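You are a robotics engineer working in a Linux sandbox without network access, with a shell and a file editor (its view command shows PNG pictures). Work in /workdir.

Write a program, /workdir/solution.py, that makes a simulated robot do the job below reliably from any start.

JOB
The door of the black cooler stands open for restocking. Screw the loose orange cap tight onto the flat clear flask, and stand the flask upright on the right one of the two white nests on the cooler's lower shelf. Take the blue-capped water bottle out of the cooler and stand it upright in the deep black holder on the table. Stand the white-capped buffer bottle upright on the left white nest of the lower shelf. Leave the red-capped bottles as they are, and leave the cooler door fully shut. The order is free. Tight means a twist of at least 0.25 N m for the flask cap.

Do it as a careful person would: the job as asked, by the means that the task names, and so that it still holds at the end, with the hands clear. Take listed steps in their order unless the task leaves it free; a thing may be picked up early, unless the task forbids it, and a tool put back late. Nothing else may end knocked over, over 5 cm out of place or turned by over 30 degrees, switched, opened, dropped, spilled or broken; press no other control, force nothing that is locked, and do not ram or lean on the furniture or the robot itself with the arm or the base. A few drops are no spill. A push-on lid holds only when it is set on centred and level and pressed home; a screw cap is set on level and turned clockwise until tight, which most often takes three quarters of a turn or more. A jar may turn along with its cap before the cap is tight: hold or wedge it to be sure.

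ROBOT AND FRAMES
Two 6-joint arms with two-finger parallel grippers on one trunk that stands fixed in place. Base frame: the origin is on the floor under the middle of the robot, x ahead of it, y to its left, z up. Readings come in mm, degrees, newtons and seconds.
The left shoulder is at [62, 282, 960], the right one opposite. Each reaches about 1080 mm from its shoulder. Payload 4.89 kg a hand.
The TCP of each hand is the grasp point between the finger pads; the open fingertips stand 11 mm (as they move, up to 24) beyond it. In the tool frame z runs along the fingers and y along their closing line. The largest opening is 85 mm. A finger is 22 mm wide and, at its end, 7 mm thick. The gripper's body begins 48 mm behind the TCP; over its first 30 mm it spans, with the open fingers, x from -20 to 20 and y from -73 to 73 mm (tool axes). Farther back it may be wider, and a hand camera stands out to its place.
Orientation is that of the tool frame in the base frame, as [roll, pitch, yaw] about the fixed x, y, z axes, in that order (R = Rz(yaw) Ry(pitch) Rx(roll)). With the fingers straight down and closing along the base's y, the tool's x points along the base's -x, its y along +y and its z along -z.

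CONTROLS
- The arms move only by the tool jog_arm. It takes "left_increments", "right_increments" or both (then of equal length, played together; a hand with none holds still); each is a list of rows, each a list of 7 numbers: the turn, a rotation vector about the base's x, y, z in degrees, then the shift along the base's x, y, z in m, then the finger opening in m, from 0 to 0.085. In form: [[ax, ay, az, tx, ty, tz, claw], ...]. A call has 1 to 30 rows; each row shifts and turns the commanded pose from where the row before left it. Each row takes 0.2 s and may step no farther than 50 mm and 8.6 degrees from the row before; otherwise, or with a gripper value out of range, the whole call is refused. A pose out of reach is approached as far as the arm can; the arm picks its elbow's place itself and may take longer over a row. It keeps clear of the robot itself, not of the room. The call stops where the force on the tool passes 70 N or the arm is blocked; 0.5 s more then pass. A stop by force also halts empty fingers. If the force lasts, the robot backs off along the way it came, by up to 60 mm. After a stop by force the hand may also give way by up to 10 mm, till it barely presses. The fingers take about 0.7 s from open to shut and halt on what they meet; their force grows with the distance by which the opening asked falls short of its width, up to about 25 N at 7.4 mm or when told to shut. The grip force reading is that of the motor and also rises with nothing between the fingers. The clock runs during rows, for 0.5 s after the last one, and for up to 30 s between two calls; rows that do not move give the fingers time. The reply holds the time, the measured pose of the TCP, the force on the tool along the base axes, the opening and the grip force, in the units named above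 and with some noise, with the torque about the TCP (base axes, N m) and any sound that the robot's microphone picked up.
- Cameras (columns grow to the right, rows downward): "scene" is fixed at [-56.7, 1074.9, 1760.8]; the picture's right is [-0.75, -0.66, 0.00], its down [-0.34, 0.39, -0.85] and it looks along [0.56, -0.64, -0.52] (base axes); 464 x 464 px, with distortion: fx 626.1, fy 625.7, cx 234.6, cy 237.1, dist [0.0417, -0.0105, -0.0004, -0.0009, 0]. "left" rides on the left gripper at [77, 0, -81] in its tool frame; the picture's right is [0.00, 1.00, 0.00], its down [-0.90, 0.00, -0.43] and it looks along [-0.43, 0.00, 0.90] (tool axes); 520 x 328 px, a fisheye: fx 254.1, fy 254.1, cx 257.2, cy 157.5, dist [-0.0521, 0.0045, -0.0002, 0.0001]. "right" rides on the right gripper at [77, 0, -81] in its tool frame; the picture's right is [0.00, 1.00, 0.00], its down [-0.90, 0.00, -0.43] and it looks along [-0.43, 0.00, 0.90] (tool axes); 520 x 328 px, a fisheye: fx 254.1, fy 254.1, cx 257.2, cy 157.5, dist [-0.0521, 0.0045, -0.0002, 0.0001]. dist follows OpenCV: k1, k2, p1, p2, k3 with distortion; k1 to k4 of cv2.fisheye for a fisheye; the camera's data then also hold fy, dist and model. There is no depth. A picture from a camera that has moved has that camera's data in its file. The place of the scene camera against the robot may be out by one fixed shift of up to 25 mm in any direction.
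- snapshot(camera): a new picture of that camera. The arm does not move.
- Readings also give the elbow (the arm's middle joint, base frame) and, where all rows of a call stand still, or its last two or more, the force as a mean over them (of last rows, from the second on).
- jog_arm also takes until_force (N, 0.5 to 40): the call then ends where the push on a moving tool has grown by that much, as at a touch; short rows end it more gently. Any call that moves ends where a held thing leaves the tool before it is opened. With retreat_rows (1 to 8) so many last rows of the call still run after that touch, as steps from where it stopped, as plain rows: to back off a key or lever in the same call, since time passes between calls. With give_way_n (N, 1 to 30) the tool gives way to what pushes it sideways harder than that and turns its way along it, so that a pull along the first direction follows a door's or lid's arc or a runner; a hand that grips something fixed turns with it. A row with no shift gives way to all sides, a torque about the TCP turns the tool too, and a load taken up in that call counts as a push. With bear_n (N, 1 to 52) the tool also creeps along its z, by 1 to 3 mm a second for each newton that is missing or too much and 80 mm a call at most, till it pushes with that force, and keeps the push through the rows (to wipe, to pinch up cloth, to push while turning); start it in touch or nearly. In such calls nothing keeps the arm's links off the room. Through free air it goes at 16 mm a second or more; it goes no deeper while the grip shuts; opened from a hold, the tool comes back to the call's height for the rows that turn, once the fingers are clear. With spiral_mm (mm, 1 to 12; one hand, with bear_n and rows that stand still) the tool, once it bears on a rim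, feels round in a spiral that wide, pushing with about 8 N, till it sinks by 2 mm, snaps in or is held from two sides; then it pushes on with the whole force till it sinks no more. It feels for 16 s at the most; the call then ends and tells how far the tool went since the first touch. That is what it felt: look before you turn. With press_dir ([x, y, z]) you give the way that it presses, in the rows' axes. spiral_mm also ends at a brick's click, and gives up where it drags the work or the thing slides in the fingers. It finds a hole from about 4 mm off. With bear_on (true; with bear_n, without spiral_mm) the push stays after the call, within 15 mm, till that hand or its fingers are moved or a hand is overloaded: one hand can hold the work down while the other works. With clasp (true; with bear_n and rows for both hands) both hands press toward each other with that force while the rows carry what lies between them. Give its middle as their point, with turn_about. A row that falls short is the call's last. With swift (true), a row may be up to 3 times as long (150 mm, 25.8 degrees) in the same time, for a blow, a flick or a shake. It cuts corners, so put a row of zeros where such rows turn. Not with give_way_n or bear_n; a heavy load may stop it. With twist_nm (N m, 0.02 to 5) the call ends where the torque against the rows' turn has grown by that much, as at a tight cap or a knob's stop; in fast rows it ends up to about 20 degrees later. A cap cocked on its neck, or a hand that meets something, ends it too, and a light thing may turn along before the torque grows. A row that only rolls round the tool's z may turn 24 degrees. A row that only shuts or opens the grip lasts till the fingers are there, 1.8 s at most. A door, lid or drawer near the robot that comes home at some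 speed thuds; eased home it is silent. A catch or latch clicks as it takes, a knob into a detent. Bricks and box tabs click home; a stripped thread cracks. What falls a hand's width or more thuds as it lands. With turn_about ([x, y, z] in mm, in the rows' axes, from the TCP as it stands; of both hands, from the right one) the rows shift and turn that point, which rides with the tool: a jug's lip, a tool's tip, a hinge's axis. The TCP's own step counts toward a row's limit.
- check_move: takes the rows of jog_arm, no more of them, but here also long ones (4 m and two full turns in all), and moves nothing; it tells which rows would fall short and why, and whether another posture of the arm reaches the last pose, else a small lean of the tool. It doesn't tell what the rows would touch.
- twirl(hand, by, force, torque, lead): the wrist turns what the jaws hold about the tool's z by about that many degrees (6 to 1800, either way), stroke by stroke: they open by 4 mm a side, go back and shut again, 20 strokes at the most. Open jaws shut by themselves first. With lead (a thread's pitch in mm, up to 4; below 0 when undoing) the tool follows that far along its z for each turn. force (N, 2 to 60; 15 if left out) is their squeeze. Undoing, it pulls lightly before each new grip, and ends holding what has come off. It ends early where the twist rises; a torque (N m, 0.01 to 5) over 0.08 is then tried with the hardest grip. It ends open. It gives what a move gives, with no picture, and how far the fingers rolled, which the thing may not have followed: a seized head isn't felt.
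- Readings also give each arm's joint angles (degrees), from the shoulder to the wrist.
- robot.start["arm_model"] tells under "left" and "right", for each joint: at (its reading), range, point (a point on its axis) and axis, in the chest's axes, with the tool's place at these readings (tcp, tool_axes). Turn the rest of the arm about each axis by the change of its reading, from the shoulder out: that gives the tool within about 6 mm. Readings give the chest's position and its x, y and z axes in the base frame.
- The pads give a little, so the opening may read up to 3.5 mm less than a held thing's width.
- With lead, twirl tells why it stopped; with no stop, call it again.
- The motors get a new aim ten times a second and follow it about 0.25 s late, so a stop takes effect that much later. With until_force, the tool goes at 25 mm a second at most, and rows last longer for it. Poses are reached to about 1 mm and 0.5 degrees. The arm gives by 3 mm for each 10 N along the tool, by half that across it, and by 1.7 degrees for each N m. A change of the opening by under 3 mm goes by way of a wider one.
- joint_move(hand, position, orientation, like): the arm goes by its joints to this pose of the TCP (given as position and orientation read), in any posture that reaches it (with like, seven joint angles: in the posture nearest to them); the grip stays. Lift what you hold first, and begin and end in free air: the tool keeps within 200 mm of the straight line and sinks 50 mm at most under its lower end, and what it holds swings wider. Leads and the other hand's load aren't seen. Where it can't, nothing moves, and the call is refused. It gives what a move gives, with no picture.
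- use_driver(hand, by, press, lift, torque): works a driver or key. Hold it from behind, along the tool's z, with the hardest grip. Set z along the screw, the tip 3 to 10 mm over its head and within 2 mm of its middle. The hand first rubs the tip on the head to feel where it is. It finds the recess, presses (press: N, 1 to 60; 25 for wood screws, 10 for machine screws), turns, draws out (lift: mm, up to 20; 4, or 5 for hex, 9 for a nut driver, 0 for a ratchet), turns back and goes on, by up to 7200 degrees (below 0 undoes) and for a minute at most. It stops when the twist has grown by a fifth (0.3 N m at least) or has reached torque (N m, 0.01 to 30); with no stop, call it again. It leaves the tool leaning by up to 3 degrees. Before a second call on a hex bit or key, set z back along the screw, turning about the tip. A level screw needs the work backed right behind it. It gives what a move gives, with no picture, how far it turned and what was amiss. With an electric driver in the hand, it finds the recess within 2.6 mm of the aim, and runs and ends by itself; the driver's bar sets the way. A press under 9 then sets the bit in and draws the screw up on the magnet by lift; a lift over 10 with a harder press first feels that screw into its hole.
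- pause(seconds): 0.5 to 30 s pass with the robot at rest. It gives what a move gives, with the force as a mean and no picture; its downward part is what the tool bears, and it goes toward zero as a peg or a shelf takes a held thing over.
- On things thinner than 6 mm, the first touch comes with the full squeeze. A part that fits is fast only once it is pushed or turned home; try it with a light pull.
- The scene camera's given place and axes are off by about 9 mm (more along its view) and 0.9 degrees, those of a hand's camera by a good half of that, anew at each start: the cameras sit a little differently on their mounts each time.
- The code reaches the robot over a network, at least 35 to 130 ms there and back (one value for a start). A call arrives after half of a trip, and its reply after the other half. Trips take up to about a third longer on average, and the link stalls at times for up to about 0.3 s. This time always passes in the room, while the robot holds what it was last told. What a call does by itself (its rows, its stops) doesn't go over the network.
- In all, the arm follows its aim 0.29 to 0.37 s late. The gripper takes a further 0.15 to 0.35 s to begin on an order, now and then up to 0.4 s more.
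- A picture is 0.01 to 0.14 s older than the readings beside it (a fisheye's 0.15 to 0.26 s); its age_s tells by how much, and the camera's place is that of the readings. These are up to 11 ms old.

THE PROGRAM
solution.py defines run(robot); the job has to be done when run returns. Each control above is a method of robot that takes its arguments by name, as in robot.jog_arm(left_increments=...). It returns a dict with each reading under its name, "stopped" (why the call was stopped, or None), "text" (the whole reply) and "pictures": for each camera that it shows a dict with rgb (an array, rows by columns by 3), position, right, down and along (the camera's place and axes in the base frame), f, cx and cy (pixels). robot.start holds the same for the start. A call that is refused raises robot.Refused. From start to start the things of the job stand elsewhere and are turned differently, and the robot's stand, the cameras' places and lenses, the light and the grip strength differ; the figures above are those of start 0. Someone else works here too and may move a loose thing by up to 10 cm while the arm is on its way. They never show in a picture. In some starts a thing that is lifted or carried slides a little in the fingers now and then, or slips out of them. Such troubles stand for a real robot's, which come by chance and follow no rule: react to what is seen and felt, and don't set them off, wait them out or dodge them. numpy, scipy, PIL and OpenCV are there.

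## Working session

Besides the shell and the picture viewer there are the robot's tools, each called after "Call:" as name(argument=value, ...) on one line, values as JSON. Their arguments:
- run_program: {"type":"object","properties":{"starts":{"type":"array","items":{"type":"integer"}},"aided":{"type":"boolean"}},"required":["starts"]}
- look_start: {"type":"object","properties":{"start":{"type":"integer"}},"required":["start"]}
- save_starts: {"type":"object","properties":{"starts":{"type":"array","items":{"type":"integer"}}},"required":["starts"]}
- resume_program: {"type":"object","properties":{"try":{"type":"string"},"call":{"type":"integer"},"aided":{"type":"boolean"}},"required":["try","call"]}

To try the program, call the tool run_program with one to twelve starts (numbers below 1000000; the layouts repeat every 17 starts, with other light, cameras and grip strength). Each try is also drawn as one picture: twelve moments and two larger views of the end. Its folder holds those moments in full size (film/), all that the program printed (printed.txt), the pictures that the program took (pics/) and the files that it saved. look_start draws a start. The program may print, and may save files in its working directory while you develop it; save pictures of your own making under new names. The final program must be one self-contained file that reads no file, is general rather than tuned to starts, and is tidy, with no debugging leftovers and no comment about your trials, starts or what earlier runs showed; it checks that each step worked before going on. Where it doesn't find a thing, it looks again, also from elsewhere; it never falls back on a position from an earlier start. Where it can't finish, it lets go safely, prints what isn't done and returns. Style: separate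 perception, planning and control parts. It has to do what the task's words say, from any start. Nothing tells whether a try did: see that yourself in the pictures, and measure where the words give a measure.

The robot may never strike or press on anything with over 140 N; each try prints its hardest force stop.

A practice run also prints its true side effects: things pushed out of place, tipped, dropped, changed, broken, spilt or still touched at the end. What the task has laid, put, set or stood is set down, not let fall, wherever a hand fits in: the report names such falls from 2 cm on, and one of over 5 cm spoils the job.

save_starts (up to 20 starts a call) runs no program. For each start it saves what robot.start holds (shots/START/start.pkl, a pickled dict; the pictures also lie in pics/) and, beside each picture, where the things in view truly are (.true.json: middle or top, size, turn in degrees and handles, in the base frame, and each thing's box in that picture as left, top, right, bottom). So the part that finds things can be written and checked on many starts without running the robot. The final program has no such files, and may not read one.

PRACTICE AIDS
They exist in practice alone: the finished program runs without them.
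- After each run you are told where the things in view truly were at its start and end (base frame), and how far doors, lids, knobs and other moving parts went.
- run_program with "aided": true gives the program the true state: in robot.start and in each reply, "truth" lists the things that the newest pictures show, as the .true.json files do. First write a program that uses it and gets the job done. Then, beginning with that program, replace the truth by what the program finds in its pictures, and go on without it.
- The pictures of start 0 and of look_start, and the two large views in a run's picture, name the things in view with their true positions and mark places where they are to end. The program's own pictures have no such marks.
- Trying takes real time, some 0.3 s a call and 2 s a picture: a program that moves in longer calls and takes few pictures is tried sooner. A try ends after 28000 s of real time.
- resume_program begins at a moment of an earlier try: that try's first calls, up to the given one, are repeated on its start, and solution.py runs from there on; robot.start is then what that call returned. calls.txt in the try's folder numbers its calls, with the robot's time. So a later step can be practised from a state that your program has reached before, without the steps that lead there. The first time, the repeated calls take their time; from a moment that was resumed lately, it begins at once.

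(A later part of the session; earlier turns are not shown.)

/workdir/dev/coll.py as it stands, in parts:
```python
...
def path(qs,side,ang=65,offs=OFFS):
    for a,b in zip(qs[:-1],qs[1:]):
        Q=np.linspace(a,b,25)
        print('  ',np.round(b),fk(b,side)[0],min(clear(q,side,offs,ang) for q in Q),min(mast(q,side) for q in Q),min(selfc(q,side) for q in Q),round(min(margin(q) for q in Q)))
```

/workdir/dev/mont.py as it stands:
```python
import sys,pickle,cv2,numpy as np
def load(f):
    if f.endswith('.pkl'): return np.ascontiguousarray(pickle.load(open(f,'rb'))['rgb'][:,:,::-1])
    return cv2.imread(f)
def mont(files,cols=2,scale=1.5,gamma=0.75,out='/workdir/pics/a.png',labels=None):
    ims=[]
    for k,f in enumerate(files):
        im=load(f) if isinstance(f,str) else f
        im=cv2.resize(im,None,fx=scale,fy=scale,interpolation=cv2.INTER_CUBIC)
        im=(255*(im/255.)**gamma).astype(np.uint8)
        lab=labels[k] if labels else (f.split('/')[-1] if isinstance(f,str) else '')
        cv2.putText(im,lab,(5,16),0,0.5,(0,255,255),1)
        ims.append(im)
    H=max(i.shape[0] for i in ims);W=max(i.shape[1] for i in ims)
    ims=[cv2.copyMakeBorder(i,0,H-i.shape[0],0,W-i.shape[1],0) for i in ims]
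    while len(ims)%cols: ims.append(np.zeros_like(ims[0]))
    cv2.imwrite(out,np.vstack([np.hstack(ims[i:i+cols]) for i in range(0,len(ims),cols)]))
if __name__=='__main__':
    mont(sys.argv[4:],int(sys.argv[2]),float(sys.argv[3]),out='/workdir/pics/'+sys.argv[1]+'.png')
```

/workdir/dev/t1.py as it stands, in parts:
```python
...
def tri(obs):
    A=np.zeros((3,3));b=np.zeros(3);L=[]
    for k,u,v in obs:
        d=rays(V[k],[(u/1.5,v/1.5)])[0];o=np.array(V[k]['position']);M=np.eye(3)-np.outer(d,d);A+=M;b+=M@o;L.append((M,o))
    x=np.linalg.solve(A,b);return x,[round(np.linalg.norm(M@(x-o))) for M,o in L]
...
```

View /workdir/pics/a.png

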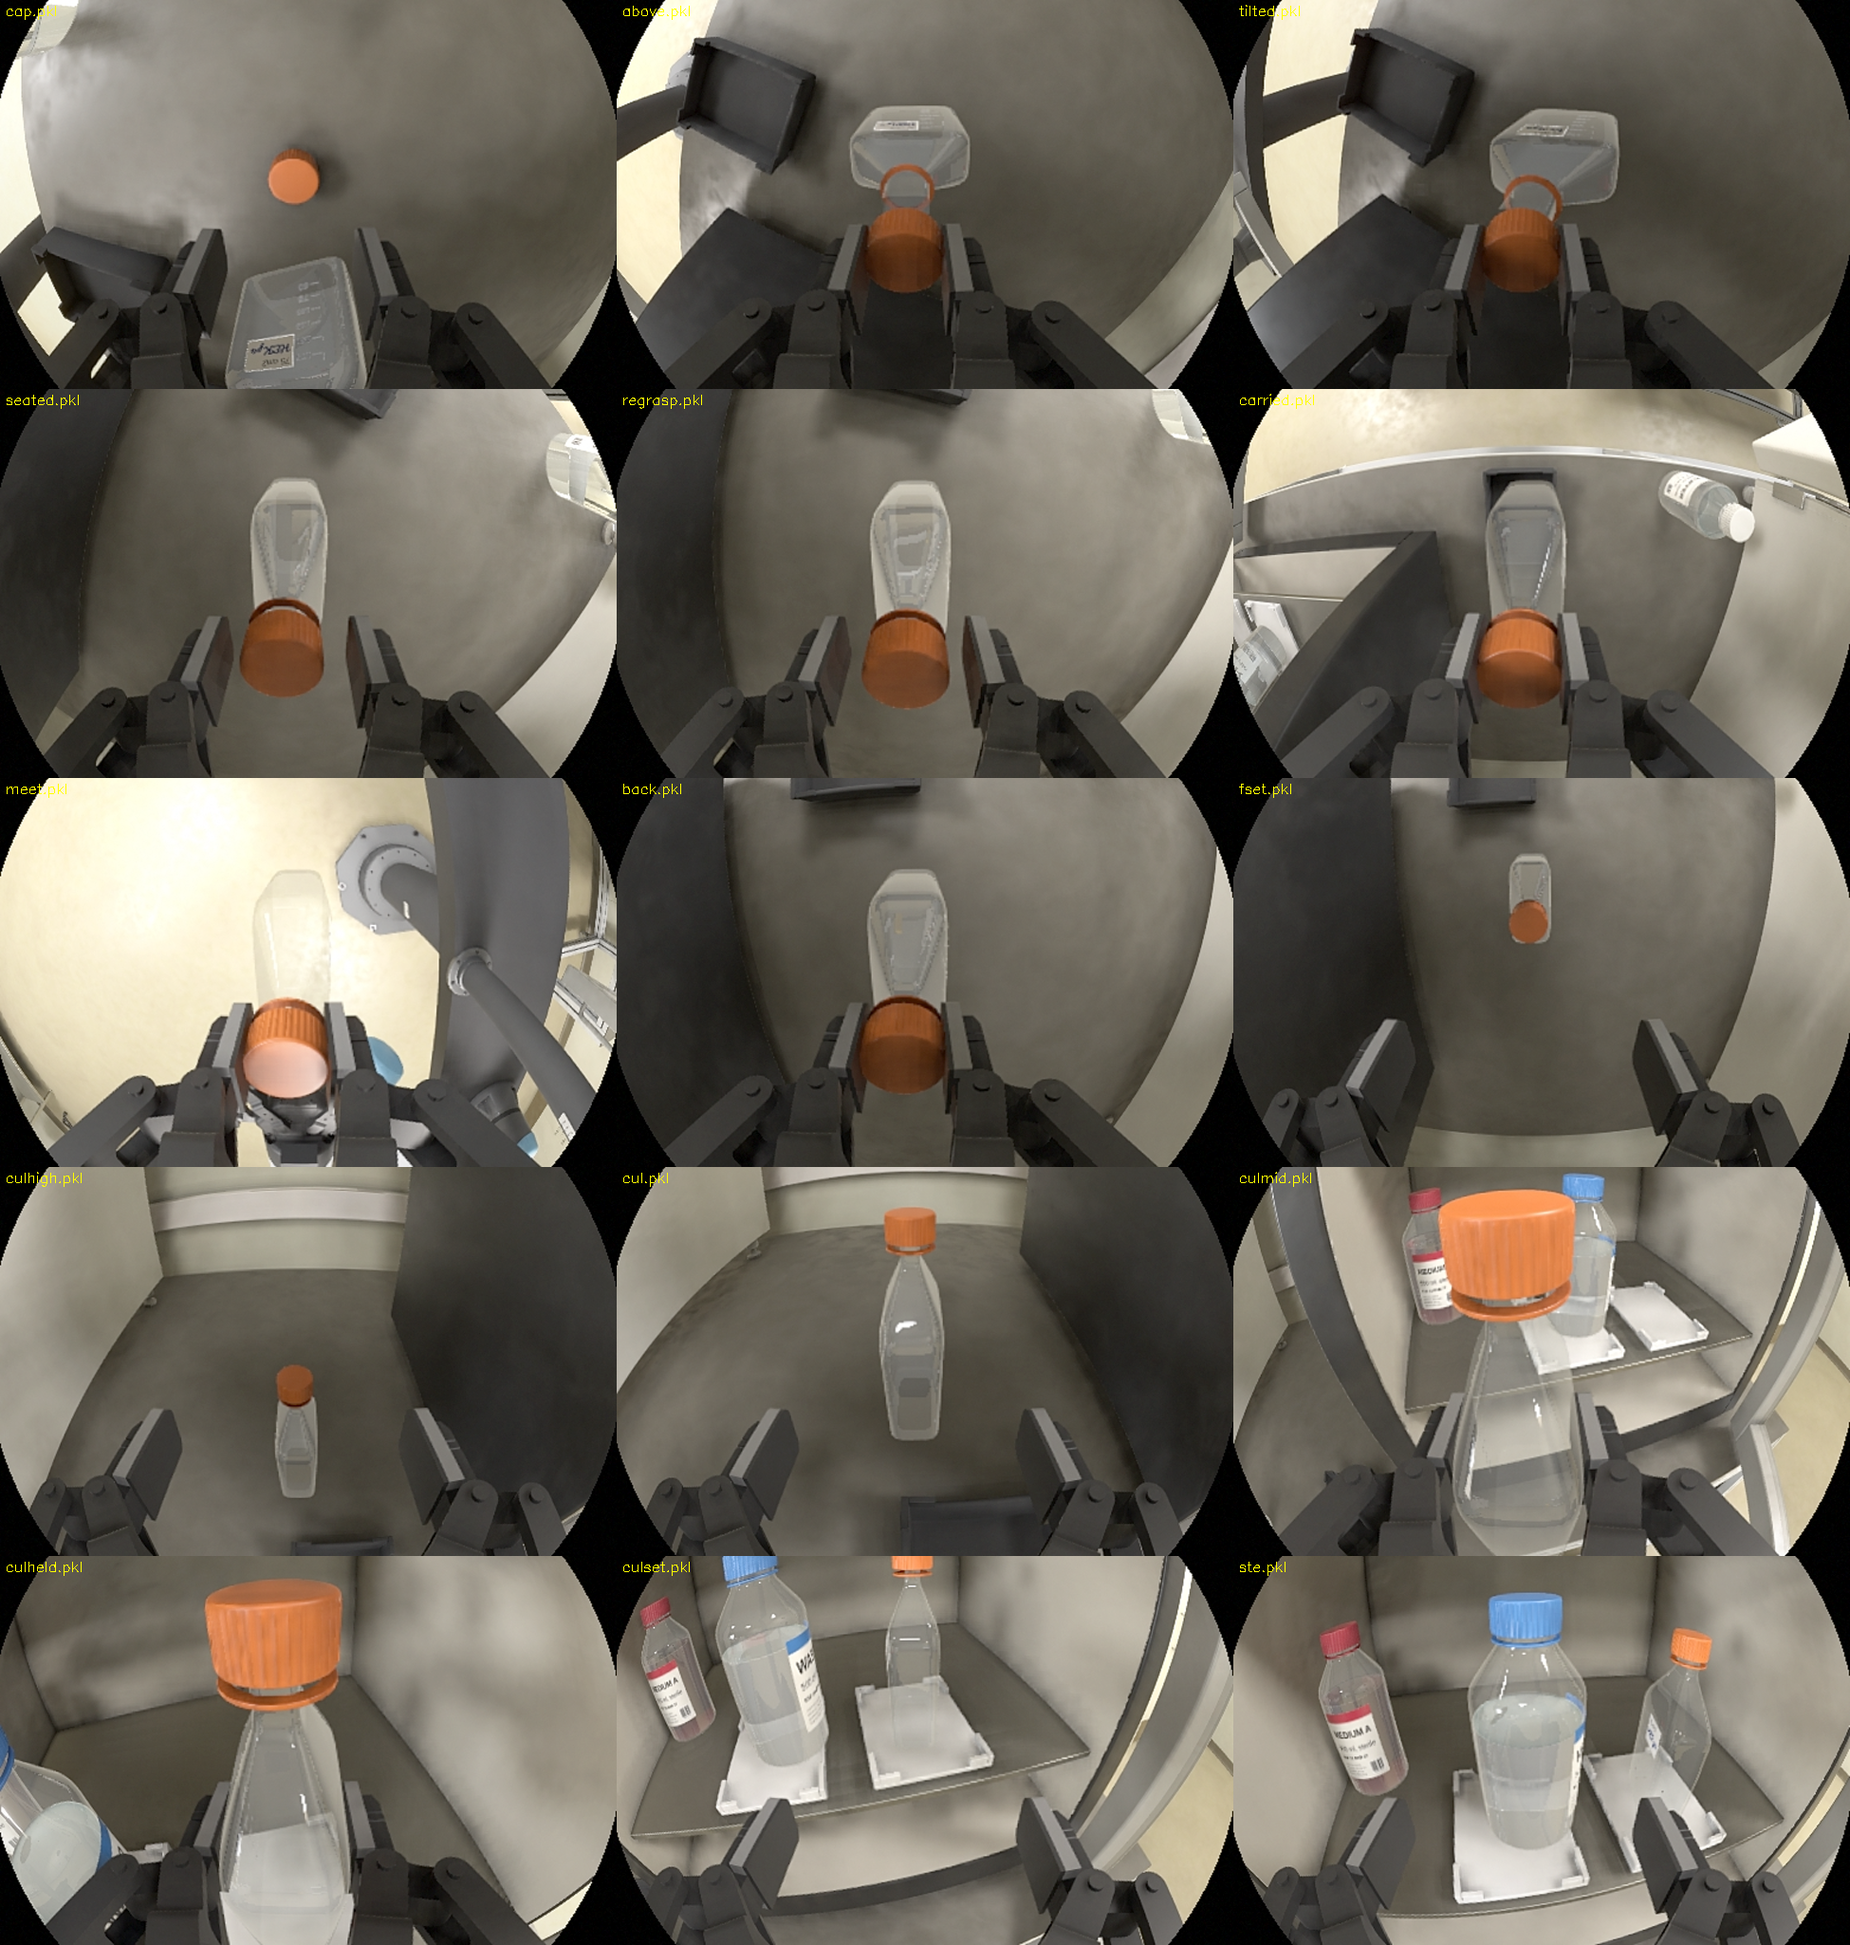

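View /workdir/pics/b.png

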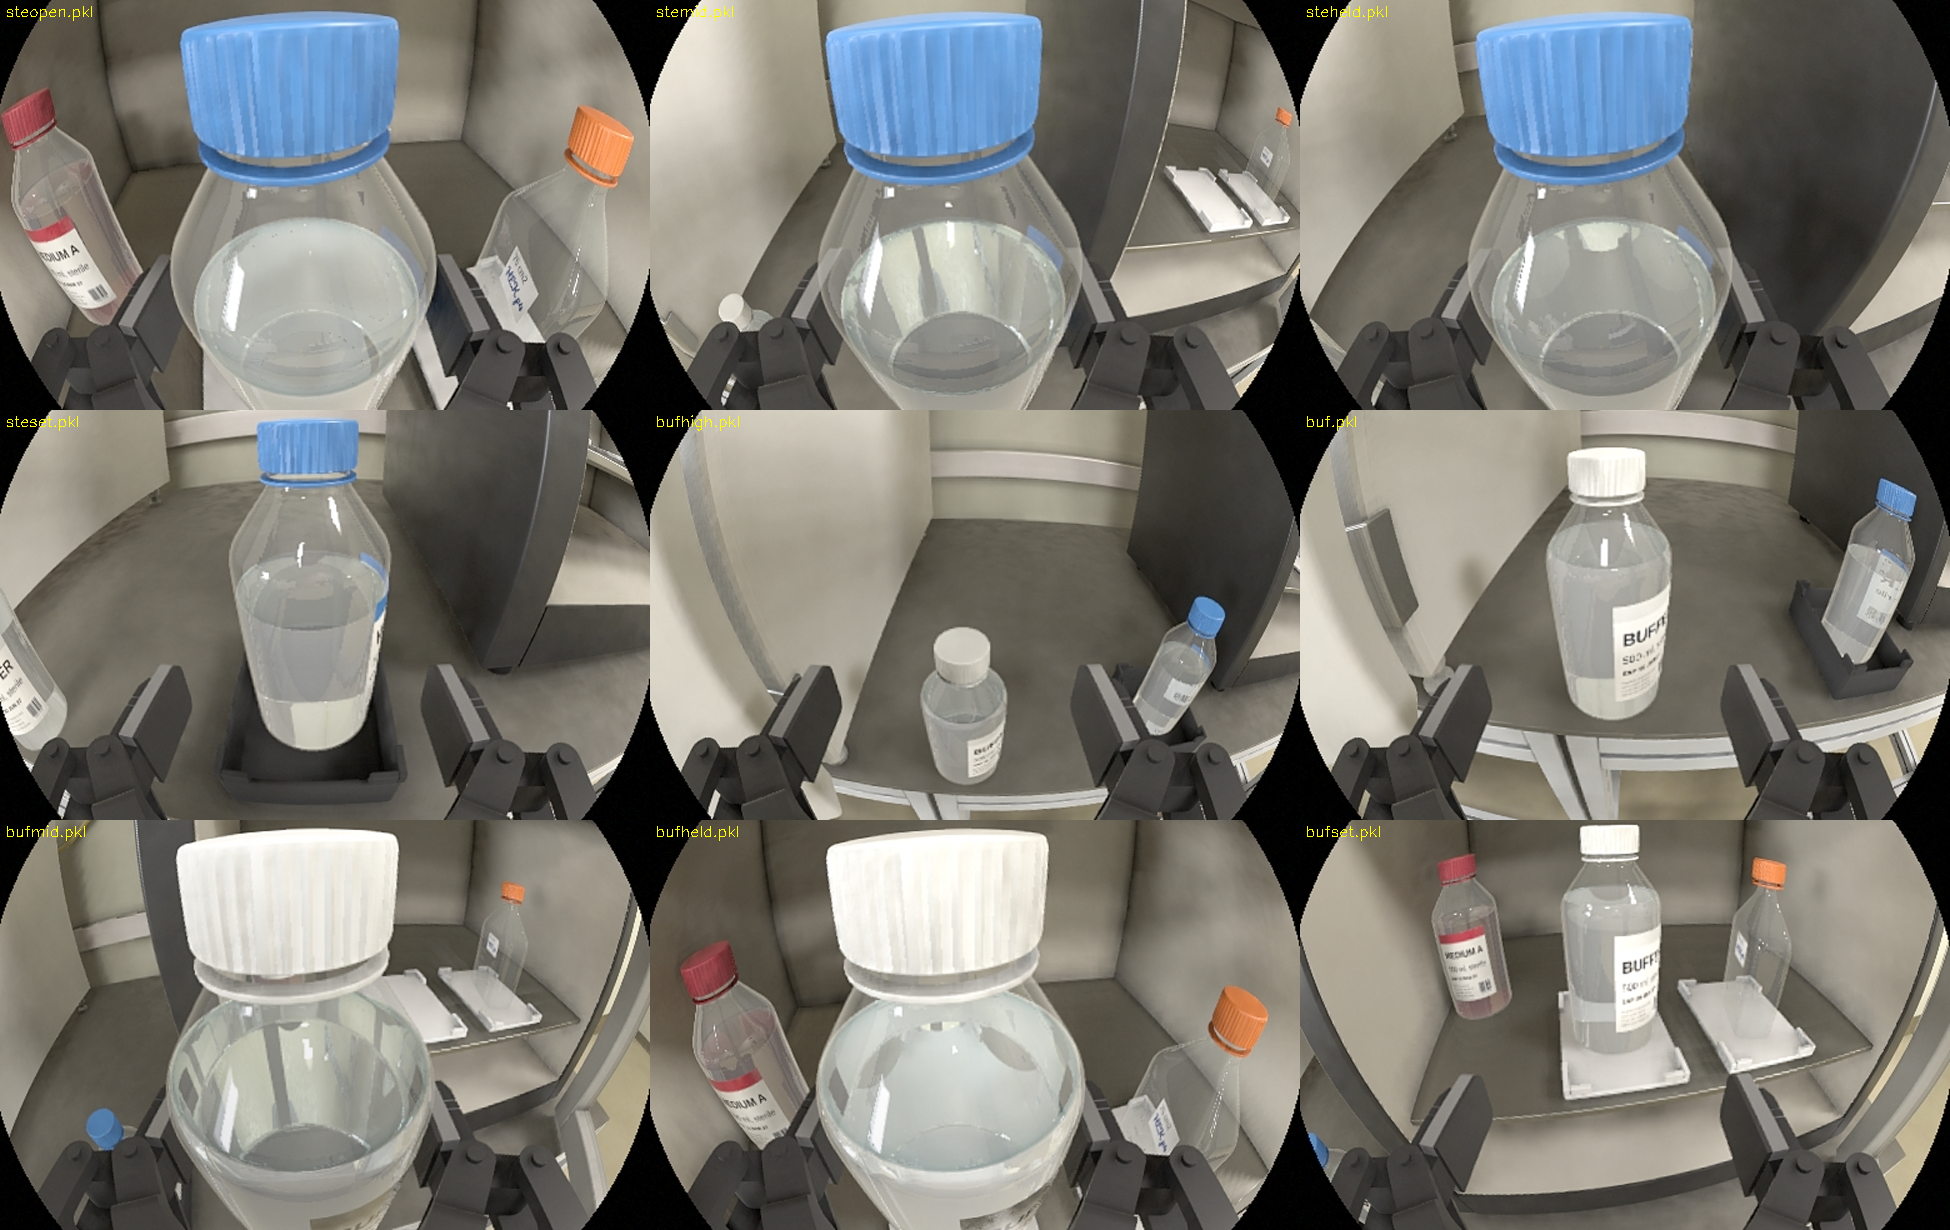

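```bash
mkdir -p /workdir/src; cd /workdir/src; cat > p0_head.py <<'E'
"""Cap the flask, restock the cooler and shut its door.

Parts: geometry, perception (edge models fitted to hand-camera pictures), planning
(kinematics and clearance), control (checked moves) and the job itself.
Lengths are in mm and angles in degrees, in the robot's base frame unless noted.
"""
from collections import namedtuple
from functools import cached_property

import cv2
import numpy as np
from scipy.spatial.transform import Rotation

# ======================================================================================
# Geometry
# ======================================================================================

EX, EY, EZ = np.eye(3)

TABLE_Z = 800.0
NEST_Z = 1015.0
HOLDER_FLOOR = 6.0
CAP_RADIUS, CAP_HEIGHT = 14.5, 17.0
FLASK_HEIGHT, BOTTLE_HEIGHT, BOTTLE_RADIUS = 156.0, 179.0, 37.0
SEATED_CAP_TOP = 162.5

# The bench frame rides with the furniture; it equals the base frame when the robot
# stands at its nominal place.
LEFT_NEST = np.array([800.0, 0.0, NEST_Z])
RIGHT_NEST = np.array([800.0, -135.0, NEST_Z])
DOOR_HINGE = np.array([666.0, -341.0, 0.0])
DOOR_LENGTH = 575.0


class Unfinished(Exception):
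    """A step cannot be completed."""


def turn(axis, angle):
    """Rotation matrix about a unit axis."""
    x, y, z = axis
    cross = np.array([[0, -z, y], [z, 0, -x], [-y, x, 0]])
    angle = np.radians(angle)
    return np.eye(3) + np.sin(angle) * cross + (1 - np.cos(angle)) * cross @ cross


def heading(vector):
    return np.degrees(np.arctan2(vector[1], vector[0]))


def wrap(angle, period=360.0):
    return (angle + period / 2) % period - period / 2


def unit(vectors):
    return vectors / (np.linalg.norm(vectors, axis=-1, keepdims=True) + 1e-12)


def rotation_between(start, end):
    """Rotation vector, in degrees, that takes one orientation to another."""
    return Rotation.from_matrix(end @ start.T).as_rotvec(degrees=True)


def pointing(azimuth, pitch, roll=0.0):
    """Tool axes with the fingers along an azimuth, pitched down; roll 0 has the camera on top."""
    level = np.array([[0.0, 0, 1], [0, -1, 0], [1, 0, 0]])
    return turn(EZ, azimuth) @ turn(EY, pitch) @ level @ turn(EZ, roll)


def downward(yaw):
    """Tool axes with the fingers straight down; the camera faces along the yaw."""
    return pointing(yaw, 90, 180)


class Pose:
    """A position with axes (the columns of a rotation matrix)."""

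    def __init__(self, position, axes=np.eye(3)):
        self.position = np.array(position, float)
        self.axes = np.array(axes, float)

    def __matmul__(self, other):
        return Pose(self.outward(other.position), self.axes @ other.axes)

    def inverse(self):
        return Pose(-self.position @ self.axes, self.axes.T)

    def outward(self, points):
        return np.asarray(points) @ self.axes.T + self.position

    def inward(self, points):
        return (np.asarray(points) - self.position) @ self.axes

    def shifted(self, shift):
        return Pose(self.position + shift, self.axes)

    def turned(self, axis, angle, pivot):
        rotation = turn(axis, angle)
        return Pose(pivot + rotation @ (self.position - pivot), rotation @ self.axes)

    def at_height(self, z):
        return Pose((*self.position[:2], z), self.axes)

    def distance(self, other):
        return np.linalg.norm(self.position - other.position)

    @property
    def yaw(self):
        return heading(self.axes[:, 0])

    @property
    def tilt(self):
        return np.degrees(np.arccos(np.clip(self.axes[2, 2], -1, 1)))


def upright(position, yaw=0.0):
    return Pose(position, turn(EZ, yaw))


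def fingertip_reach(opening):
    """How far the fingertips stand beyond the TCP."""
    return 24.0 - 13.0 * (max(opening, 0.0) / 85.0) ** 3


E
cat > p1_perception.py <<'E'
# ======================================================================================
# Perception
# ======================================================================================

# Picture channels. An outline is expected to be higher inside than outside in its channel.
LIGHT, DARK, ORANGE, BLUE = range(4)
CLEAR_EDGE = np.array([2.0, 2.0, 4.0, 4.0])

Part = namedtuple("Part", "vertices channel")
Edges = namedtuple("Edges", "points tangents channels")
Freedom = namedtuple("Freedom", "axis pivot spread")
Match = namedtuple("Match", "pose quality")


def round_part(channel, *rings):
    """A convex solid of revolution from (radius, height) rings."""
    angles = np.linspace(0, 2 * np.pi, 48, endpoint=False)
    return Part(np.array([(r * np.cos(a), r * np.sin(a), z) for r, z in rings for a in angles]),
                channel)


def block_part(channel, *levels, corner=1.0, middle=(0, 0, 0)):
    """A convex solid from (length, width, height) rectangles with rounded corners."""
    angles = np.radians([quarter + a for quarter in (0, 90, 180, 270) for a in (1, 30, 60, 89)])
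    around = np.column_stack([np.cos(angles), np.sin(angles)])
    return Part(np.array([(*(np.sign(u) * ((length / 2, width / 2) - np.array(corner)) + corner * u), z)
                          for length, width, z in levels for u in around]) + middle, channel)


# A shape is a tuple of convex parts, origin under its middle; earlier parts hide later ones.
LOOSE_CAP = (round_part(ORANGE, (14.3, 0), (14.3, 15.8), (13.2, 17)),)
COLLAR = (round_part(ORANGE, (14.0, 137), (14.0, 139)),)
FLASK_BODY = block_part(LIGHT, (82, 39, 1), (82, 39, 92), (23, 11, 137), corner=5.0)
OPEN_FLASK = COLLAR + (FLASK_BODY,)
FLASK_TOP = (round_part(ORANGE, (14.0, 137), (14.3, 144), (14.3, 159.3), (13.2, 160.5)),)
CAPPED_FLASK = FLASK_TOP + (FLASK_BODY,)
BOTTLE_CAP_RINGS = ((20.0, 159), (20.0, 177.5), (18.5, 179))
BOTTLE_BODY = round_part(LIGHT, (34, 0), (37, 4), (37, 115), (18, 153))
BLUE_TOP = (round_part(BLUE, (19.5, 153), *BOTTLE_CAP_RINGS),)
WHITE_TOP = (round_part(LIGHT, *BOTTLE_CAP_RINGS),)
BUFFER_BOTTLE = WHITE_TOP + (BOTTLE_BODY,)
HOLDER = (block_part(DARK, (140, 98, 0), (140, 98, 40)),)
NESTS = tuple(block_part(LIGHT, (140, 98, -8), (140, 98, 0), middle=nest - LEFT_NEST)
              for nest in (LEFT_NEST, RIGHT_NEST))


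def outline(shape, eye, count=40):
    """Points along the silhouettes of a shape as seen from an eye in the shape's frame."""
    found, nearer = [], []
    for part in shape:
        along = unit(part.vertices.mean(0) - eye)
        right = unit(np.cross(along, EX if abs(along[0]) < 0.7 else EY))
        basis = np.column_stack([right, np.cross(along, right), along])

        def flatten(points, basis=basis):
            local = (points - eye) @ basis
            return (1000 * local[:, :2] / np.maximum(local[:, 2:], 1.0)).astype(np.float32)

        flat = flatten(part.vertices)
        order = cv2.convexHull(flat, returnPoints=False)[:, 0]
        ring = part.vertices[np.append(order, order[0])]
        spans = np.linalg.norm(np.diff(flat[np.append(order, order[0])], axis=0), axis=1)
        marks = np.append(0, np.cumsum(spans))
        stops = (np.arange(count) + 0.5) * marks[-1] / count
        side = np.searchsorted(marks, stops) - 1
        steps = ring[side + 1] - ring[side]
        points = ring[side] + steps * ((stops - marks[side]) / spans[side])[:, None]
        shown = np.ones(count, bool)
        for cover, cover_flatten in nearer:
            shown &= [cv2.pointPolygonTest(cover, tuple(map(float, p)), True) < -8
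                      for p in cover_flatten(points)]
        nearer.append((flat[order], flatten))
        found.append((points[shown], unit(steps[shown]), np.full(shown.sum(), part.channel)))
    return Edges(*map(np.concatenate, zip(*found)))


class Mount:
    """The correction from a hand camera's stated place to its true one."""

    def __init__(self):
        self.error = np.zeros(6)

    @property
    def pose(self):
        return Pose(self.error[:3], Rotation.from_rotvec(self.error[3:], degrees=True).as_matrix())


class View:
    """One fisheye picture with the pose of the hand that took it."""

    def __init__(self, picture, hand, opening, mount):
        self.rgb = np.asarray(picture["rgb"], np.float32)
        self.stated = Pose(picture["position"],
                           np.column_stack([picture[key] for key in ("right", "down", "along")]))
        self.focal = np.array([picture["f"], picture["fy"]])
        self.centre = np.array([picture["cx"], picture["cy"]])
        self.distortion = np.array(picture["dist"][:4])
        self.hand, self.opening, self.mount = hand, opening, mount
        self._slopes = {}

    @property
    def camera(self):
        return self.stated @ self.mount.pose

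    def _stretch(self, angle):
        square = angle * angle
        k1, k2, k3, k4 = self.distortion
        return 1 + square * (k1 + square * (k2 + square * (k3 + square * k4)))

    def project(self, points):
        local = self.camera.inward(points)
        radius = np.hypot(local[..., 0], local[..., 1]) + 1e-9
        angle = np.minimum(np.arctan2(radius, local[..., 2]), 1.6)
        scale = angle * self._stretch(angle) / radius
        return local[..., :2] * scale[..., None] * self.focal + self.centre

    def ray(self, pixel):
        flat = (pixel - self.centre) / self.focal
        angle = bent = np.linalg.norm(flat)
        for _ in range(6):
            angle = bent / self._stretch(angle)
        return self.camera.axes @ np.append(unit(flat) * np.sin(angle), np.cos(angle))

    @cached_property
    def channels(self):
        red, green, blue = np.moveaxis(self.rgb, -1, 0)
        light = 60 * np.log(self.rgb.mean(2) + 15)
        return np.stack([light, -light, red - green, blue - red])

    def slopes(self, blur):
        """Channel gradients, as rise per blur width: [channel, row, column, direction]."""
        if blur not in self._slopes:
            smooth = [cv2.GaussianBlur(c, (0, 0), blur) for c in self.channels]
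            self._slopes[blur] = np.stack([np.stack(np.gradient(c)[::-1], -1) for c in smooth]) * max(blur, 1)
        return self._slopes[blur]

    @cached_property
    def lens_area(self):
        rows, columns = np.indices(self.rgb.shape[:2])
        inside = np.hypot(columns - self.centre[0], rows - self.centre[1]) < self.rgb.shape[1] / 2 - 8
        inside[:3], inside[-3:], inside[:, :3], inside[:, -3:] = False, False, False, False
        return inside

    @cached_property
    def free_area(self):
        """The part of the picture that the gripper does not cover."""
        mask = self.lens_area.astype(np.uint8)
        tip, gap = fingertip_reach(self.opening), self.opening / 2
        blocks = [((12, gap - 1, gap + 10, tip + 1), (12, gap - 1, gap + 18, tip - 40)),
                  ((21, gap - 4, gap + 26, tip - 36), (21, 0, 68, -75))]
        for side in (-1, 1):
            for block in blocks:
                corners = [(sign * x, side * y, z) for x, inner, outer, z in block
                           for sign in (-1, 1) for y in (inner, outer)]
                pixels = self.project(self.hand.outward(corners)).astype(np.int32)
                cv2.fillConvexPoly(mask, cv2.convexHull(pixels), 0)
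        return cv2.erode(mask, np.ones((5, 5), np.uint8)).astype(bool)

    def cells(self, pixels, in_hand=False):
        """Rows and columns of pixels, and which of them can be seen."""
        height, width = self.rgb.shape[:2]
        rows = np.clip(np.rint(pixels[..., 1]), 0, height - 1).astype(int)
        columns = np.clip(np.rint(pixels[..., 0]), 0, width - 1).astype(int)
        return rows, columns, (self.lens_area if in_hand else self.free_area)[rows, columns]

    def trace(self, shape, pose):
        """A shape's outline in the base frame, with its pixels, inward normals and channels."""
        edges = outline(shape, pose.inward(self.camera.position))
        points = pose.outward(edges.points)
        pixels = self.project(points)
        run = unit(self.project(pose.outward(edges.points + 0.1 * edges.tangents)) - pixels)
        return points, pixels, np.column_stack([-run[:, 1], run[:, 0]]), edges.channels

    def blobs(self, channel):
        """Middles of the orange or blue patches, largest first."""
        red, green, blue = np.moveaxis(cv2.GaussianBlur(self.rgb, (0, 0), 0.7), -1, 0)
        if channel == ORANGE:
            mask = (red > 1.3 * green + 4) & (green > 1.1 * blue)
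        else:
            mask = (blue > 1.45 * red + 6) & (blue > 1.1 * green)
        mask = cv2.morphologyEx(mask.astype(np.uint8), cv2.MORPH_CLOSE, np.ones((7, 7), np.uint8))
        _, _, stats, _ = cv2.connectedComponentsWithStats(mask)
        return [s[:2] + (s[2:4] - 1) / 2 for s in sorted(stats[1:], key=lambda s: -s[4]) if s[4] >= 8][:6]


def edge_offsets(view, shape, pose, reach, in_hand=False):
    """Where the picture's edges lie relative to a shape's outline.

    Returns the outline points, the pixels that each moves along its normal per mm, the
    offsets in pixels and the strengths of the edges (0 to 1, NaN where hidden).
    """
    points, pixels, normals, channels = view.trace(shape, pose)
    steps = np.arange(-reach - 0.5, reach + 0.51, 0.25)
    line = (pixels[:, None] + steps[:, None] * normals[:, None]).astype(np.float32)
    rise = np.zeros(line.shape[:2])
    for channel in np.unique(channels):
        rows = channels == channel
        slope = cv2.remap(view.slopes(0.7)[channel], line[rows, :, 0], line[rows, :, 1], cv2.INTER_CUBIC)
        rise[rows] = (slope * normals[rows, None]).sum(-1) / CLEAR_EDGE[channel]
    before, middle, after = rise[:, :-4], rise[:, 2:-2], rise[:, 4:]
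    peaks = np.where((middle >= rise[:, 1:-3]) & (middle >= rise[:, 3:-1]) & (middle > 0), middle, 0)
    best = (np.sqrt(peaks) * np.exp(-0.5 * (steps[2:-2] / reach) ** 2)).argmax(1)
    pick = np.arange(len(best)), best
    curve = np.minimum(before[pick] - 2 * middle[pick] + after[pick], -1e-6)
    offsets = steps[2:-2][best] + np.clip(0.25 * (before[pick] - after[pick]) / curve, -0.25, 0.25)
    strengths = np.where(view.cells(pixels, in_hand)[2], np.tanh(peaks[pick]) ** 2, np.nan)
    rates = np.column_stack([((view.project(points + 0.1 * e) - pixels) * normals).sum(1) / 0.1
                             for e in np.eye(3)])
    return points, rates, offsets, strengths


def quality(views, shape, pose, in_hand=False):
    """The share of a shape's outline that lies on edges in the pictures."""
    hits, seen, total = 0.0, 0, 0
    for view in views:
        _, _, offsets, strengths = edge_offsets(view, shape, pose, 2.0, in_hand)
        hits += np.nansum(strengths * np.exp(-0.5 * (offsets / 1.2) ** 2))
        seen, total = seen + np.isfinite(strengths).sum(), max(total, len(offsets))
    return hits / max(seen, 0.6 * total)


def standing(pose, oblong=False):
    """The ways in which a thing can move on a level surface."""
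    shifts = [Freedom(EX, None, 30.0), Freedom(EY, None, 30.0)]
    return shifts + [Freedom(EZ, pose.position, 20.0)] * oblong


def _motion_rates(points, rates, freedoms):
    return np.column_stack([rates @ axis if pivot is None else
                            (rates * np.cross(np.radians(axis), points - pivot)).sum(1)
                            for axis, pivot, _ in freedoms])


def adjust(targets, reaches=(5, 3, 2, 1.5), calibrate=False, in_hand=False):
    """Fits (views, shape, pose, freedoms) targets to their pictures and returns the poses.

    With calibrate, the camera mount is fitted along with them.
    """
    poses = [target[2] for target in targets]
    starts = np.cumsum([6] + [len(target[3]) for target in targets])
    mount = targets[0][0][0].mount
    mount_spread = [5.0] * 3 + [0.5] * 3 if calibrate else [1e-4] * 6
    stiffness = 1 / np.square(mount_spread + [f.spread for target in targets for f in target[3]])
    moved = np.zeros(starts[-1])
    moved[:6] = mount.error * calibrate
    for reach in reaches:
        blocks = []
        for (views, shape, _, freedoms), pose, start in zip(targets, poses, starts):
            for view in views:
                points, rates, offsets, strengths = edge_offsets(view, shape, pose, reach, in_hand)
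                camera = view.camera
                mount_freedoms = [Freedom(axis, pivot, 0) for pivot in (None, camera.position)
                                  for axis in camera.axes.T]
                rows = np.zeros((len(points), starts[-1]))
                rows[:, :6] = -_motion_rates(points, rates, mount_freedoms)
                rows[:, start:start + len(freedoms)] = _motion_rates(points, rates, freedoms)
                blocks.append((rows, offsets, np.nan_to_num(strengths)))
        rows, offsets, strengths = map(np.concatenate, zip(*blocks))
        step = np.zeros(starts[-1])
        for tolerance in (reach, reach / 2, reach / 3):
            weights = strengths / (1 + ((offsets - rows @ step) / tolerance) ** 2) ** 2
            step = np.linalg.solve(rows.T @ (rows * weights[:, None]) + np.diag(stiffness),
                                   rows.T @ (weights * offsets) - stiffness * moved)
        moved += step
        if calibrate:
            mount.error = moved[:6].copy()
        for index, (target, start) in enumerate(zip(targets, starts)):
            for (axis, pivot, _), amount in zip(target[3], step[start:]):
                pose = poses[index]
                poses[index] = pose.shifted(amount * axis) if pivot is None else pose.turned(axis, amount, pivot)
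    return poses


def scan(views, shape, pose, shifts, blur, in_hand=False):
    """Scores a shape at a pose moved by each of many shifts."""
    hits, seen, total = np.zeros(len(shifts)), np.zeros(len(shifts)), 0
    for view in views:
        points, _, normals, channels = view.trace(shape, pose)
        rows, columns, shown = view.cells(view.project(points + shifts[:, None]), in_hand)
        rise = (view.slopes(blur)[channels, rows, columns] * normals).sum(-1) / CLEAR_EDGE[channels]
        hits += (np.tanh(np.maximum(rise, 0) / 1.5) * shown).sum(1)
        seen, total = seen + shown.sum(1), total + len(points)
    return hits / np.maximum(seen, 0.6 * total)


def search(views, shape, guesses, oblong=False, radius=24.0, step=4.0, keep=3):
    """The best match of a standing thing within a radius of any of the guessed poses."""
    ticks = np.arange(-radius, radius + 1, step)
    shifts = np.array([(x, y, 0) for x in ticks for y in ticks])
    ranked = []
    for guess in guesses:
        scores = scan(views, shape, guess, shifts, 2.0)
        ranked.append(Match(guess.shifted(shifts[scores.argmax()]), scores.max()))
    matches = []
    for pose, _ in sorted(ranked, key=lambda match: -match.quality)[:keep]:
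        pose, = adjust([(views, shape, pose, standing(pose, oblong))])
        matches.append(Match(pose, quality(views, shape, pose)))
    return max(matches, key=lambda match: match.quality, default=Match(None, 0.0))


def tiles(frame, x_range, y_range, z, yaws=(0,)):
    """Guesses that cover an area of a level surface."""
    return [frame @ upright((x, y, z), yaw) for yaw in yaws
            for x in np.arange(x_range[0] + 24, x_range[1] + 24, 48)
            for y in np.arange(y_range[0] + 24, y_range[1] + 24, 48)]


def colour_guesses(views, part, floor):
    """Guesses for a thing that stands on a floor, from the patches of its coloured part."""
    guesses = []
    for view in views:
        eye = view.camera.position
        for pixel in view.blobs(part.channel):
            ray = view.ray(pixel)
            distance = (floor + part.vertices[:, 2].mean() - eye[2]) / ray[2]
            if 50 < distance < 800:
                guesses.append(upright((*(eye + distance * ray)[:2], floor)))
    return guesses


E
cat > ../dev/pv.py <<'E'
import sys,pickle,time,glob,os
exec(open('/workdir/src/p0_head.py').read()+open('/workdir/src/p1_perception.py').read())
np.set_printoptions(precision=1,suppress=True,linewidth=220)
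from mont import mont
def loadv(f,mount):
    d=pickle.load(open(f,'rb'));v=View(d,Pose(d['tcp'],d['R']),d['w'],mount);v.truth={t['name']:t for t in d['truth'] or []};v.name=os.path.basename(f)[:-4];return v
def tpose(v,n):
    t=v.truth.get(n)
    if not t: return None
    if 'top' in t: return upright(np.array(t['top'])-[0,0,6*('holder' in n)],t['yaw']+90)
    return upright((*t['centre'][:2],t['foot_top_z'][0]),t['yaw'])
def draw(v,items,s=2,mask=False):
    im=cv2.resize(np.ascontiguousarray(v.rgb[:,:,::-1]).astype(np.uint8),None,fx=s,fy=s,interpolation=cv2.INTER_CUBIC)
    im=(255*(im/255.)**.75).astype(np.uint8)
    if mask:
        c,_=cv2.findContours(cv2.resize(v.free_area.astype(np.uint8),None,fx=s,fy=s,interpolation=0),cv2.RETR_LIST,cv2.CHAIN_APPROX_NONE);cv2.drawContours(im,c,-1,(255,0,255),1)
    for sh,p in items:
        if p is None: continue
        P,uv,n,ch=v.trace(sh,p)
        for a,b in zip(uv,n):
            a=(a+.5)*s-.5;cv2.line(im,tuple(int(x*16) for x in a),tuple(int(x*16) for x in a+b*3),(0,255,0),1,cv2.LINE_AA,4)
    return im
E
cat > ../dev/t3.py <<'E'
from pv import *
for st in range(3,9):
    m=Mount();V={k:loadv(f'../runs/016_start{st}/{k}.pkl',m) for k in 'n0 n1 s0 s1 s2 s3 cap'.split()}
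    S=[V[k] for k in ('s0','s1','s2','s3')];N=[V['n0'],V['n1']]
    tru={}
    for v in V.values():
        for n in v.truth:
            if n!='cooler door' and (n not in tru): tru[n]=tpose(v,n)
    t0=time.time()
    nest=search(N[:1],NESTS,tiles(Pose((0,0,0)),(700,900),(-100,120),NEST_Z),True);t1=time.time()
    B=nest.pose@Pose(-LEFT_NEST)
    cap=search(S,LOOSE_CAP,colour_guesses(S,LOOSE_CAP[0],800),radius=12);col=search(S,COLLAR,colour_guesses(S,COLLAR[0],800),radius=12);t2=time.time()
    P=adjust([(S,LOOSE_CAP,cap.pose,standing(cap.pose)),(S,COLLAR,col.pose,standing(col.pose))],(10,8,6,4,3,2,1.5,1.5),calibrate=True);t3=time.time()
    print(st,'q',np.round([nest.quality,cap.quality,col.quality],2).tolist(),'mount',m.error.round(2).tolist(),'cap',P[0].position-tru['flask cap'].position,'col',P[1].position-tru['culture flask'].position,'q',np.round([quality(S,LOOSE_CAP,P[0]),quality(S,COLLAR,P[1])],2).tolist())
    nest=search(N,NESTS,[nest.pose],True)
    fl=search(S,OPEN_FLASK,[upright(P[1].position,y) for y in range(0,180,6)],True,radius=0);t4=time.time()
    bu=search(S,BUFFER_BOTTLE,tiles(B,(600,1000),(260,720),800));t5=time.time()
    ho=search(S,HOLDER,tiles(B,(630,900),(260,700),800),True);t6=time.time()
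    for n,x in (('lower left cooler nest',nest),('culture flask',fl),('buffer bottle',bu),('deep plate holder seat',ho)):
        print('    ',n[:12],x.pose.position-tru[n].position,round(wrap(x.pose.yaw-tru[n].yaw,180),1),round(x.quality,2),end='')
    print('  t',np.diff([t0,t1,t2,t3,t4,t5,t6]))
    if st==3: mont([draw(v,[(NESTS,nest.pose),(LOOSE_CAP,P[0]),(OPEN_FLASK,fl.pose),(BUFFER_BOTTLE,bu.pose),(HOLDER,ho.pose)],mask=True) for v in (V['n1'],V['s0'],V['s2'],V['cap'])],2,1,1)
E
cd ../dev; python3 t3.py
```

```text
3 q [0.72, 0.65, 0.45] mount [0.61, 1.79, -4.44, -0.19, 0.21, 0.19] cap [-1.3  0.   0. ] col [-1.6  1.5  0. ] q [0.95, 0.83]
     lower left c [ 0.8 -0.5  0. ] -0.0 0.77     culture flas [-1.4  1.5  0. ] -0.4 0.8     buffer bottl [-0.4 -0.8  0. ] 1.1 0.81     deep plate h [5.1 0.5 0. ] 0.2 0.55  t [0.5 1.1 0.2 0.7 2.4 0.7]
4 q [0.77, 0.57, 0.46] mount [2.89, 1.47, 0.12, -0.15, 0.26, -0.09] cap [-0.4  0.4  0. ] col [-1.4  1.3  0. ] q [0.96, 0.85]
     lower left c [0.9 0.9 0. ] -0.1 0.77     culture flas [-1.3  1.1  0. ] -2.4 0.82     buffer bottl [ 0.4 -0.7  0. ] -1.4 0.81     deep plate h [10.3  1.   0. ] -0.6 0.43  t [0.2 0.6 0.2 0.5 2.3 0.9]
5 q [0.77, 0.6, 0.52] mount [-3.02, 0.31, -1.66, -0.12, -0.32, -0.1] cap [-0.3 -1.1  0. ] col [-1.8 -0.9  0. ] q [0.92, 0.87]
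     lower left c [ 2. -1.  0.] -0.3 0.8     culture flas [-1.8 -0.8  0. ] 0.2 0.82     buffer bottl [ 1.3 -1.6  0. ] 47.5 0.81     deep plate h [ 5.  -0.2  0. ] -0.1 0.49  t [0.3 0.6 0.2 0.6 2.3 0.6]
6 q [0.64, 0.52, 0.37] mount [5.63, 1.48, 13.22, -0.41, 0.51, 0.48] cap [-0.4 -1.7  0. ] col [-1.  -0.7  0. ] q [0.96, 0.87]
     lower left c [ 1.7 -2.5  0. ] -0.0 0.69     culture flas [-0.9 -0.9  0. ] -2.7 0.84     buffer bottl [ 0.5 -1.3  0. ] 40.3 0.78     deep plate h [ 5.3 -1.2  0. ] 0.2 0.52  t [0.2 0.6 0.2 0.5 2.2 0.8]
7 q [0.65, 0.57, 0.46] mount [0.93, -5.62, 3.87, -0.05, 0.17, 0.13] cap [-1.2 -0.6  0. ] col [-2.   0.2  0. ] q [0.93, 0.87]
     lower left c [ 1.1 -0.8  0. ] -0.4 0.77     culture flas [-2.   0.1  0. ] 2.1 0.82     buffer bottl [ 0.1 -1.2  0. ] -79.2 0.8     deep plate h [10.1  0.5  0. ] -0.6 0.45  t [0.1 0.4 0.1 0.4 1.7 0.6]
8 q [0.78, 0.56, 0.43] mount [-2.84, 4.12, 5.75, 0.04, -0.19, -0.02] cap [-0.5 -0.5  0. ] col [-1.8  1.   0. ] q [0.94, 0.84]
     lower left c [ 0.8 -0.9  0. ] -0.3 0.78     culture flas [-1.6  0.9  0. ] -1.3 0.82     buffer bottl [ 0.  -0.4  0. ] -17.4 0.82     deep plate h [6.8 1.2 0. ] -2.0 0.43  t [0.2 0.5 0.1 0.4 1.4 0.5]
```

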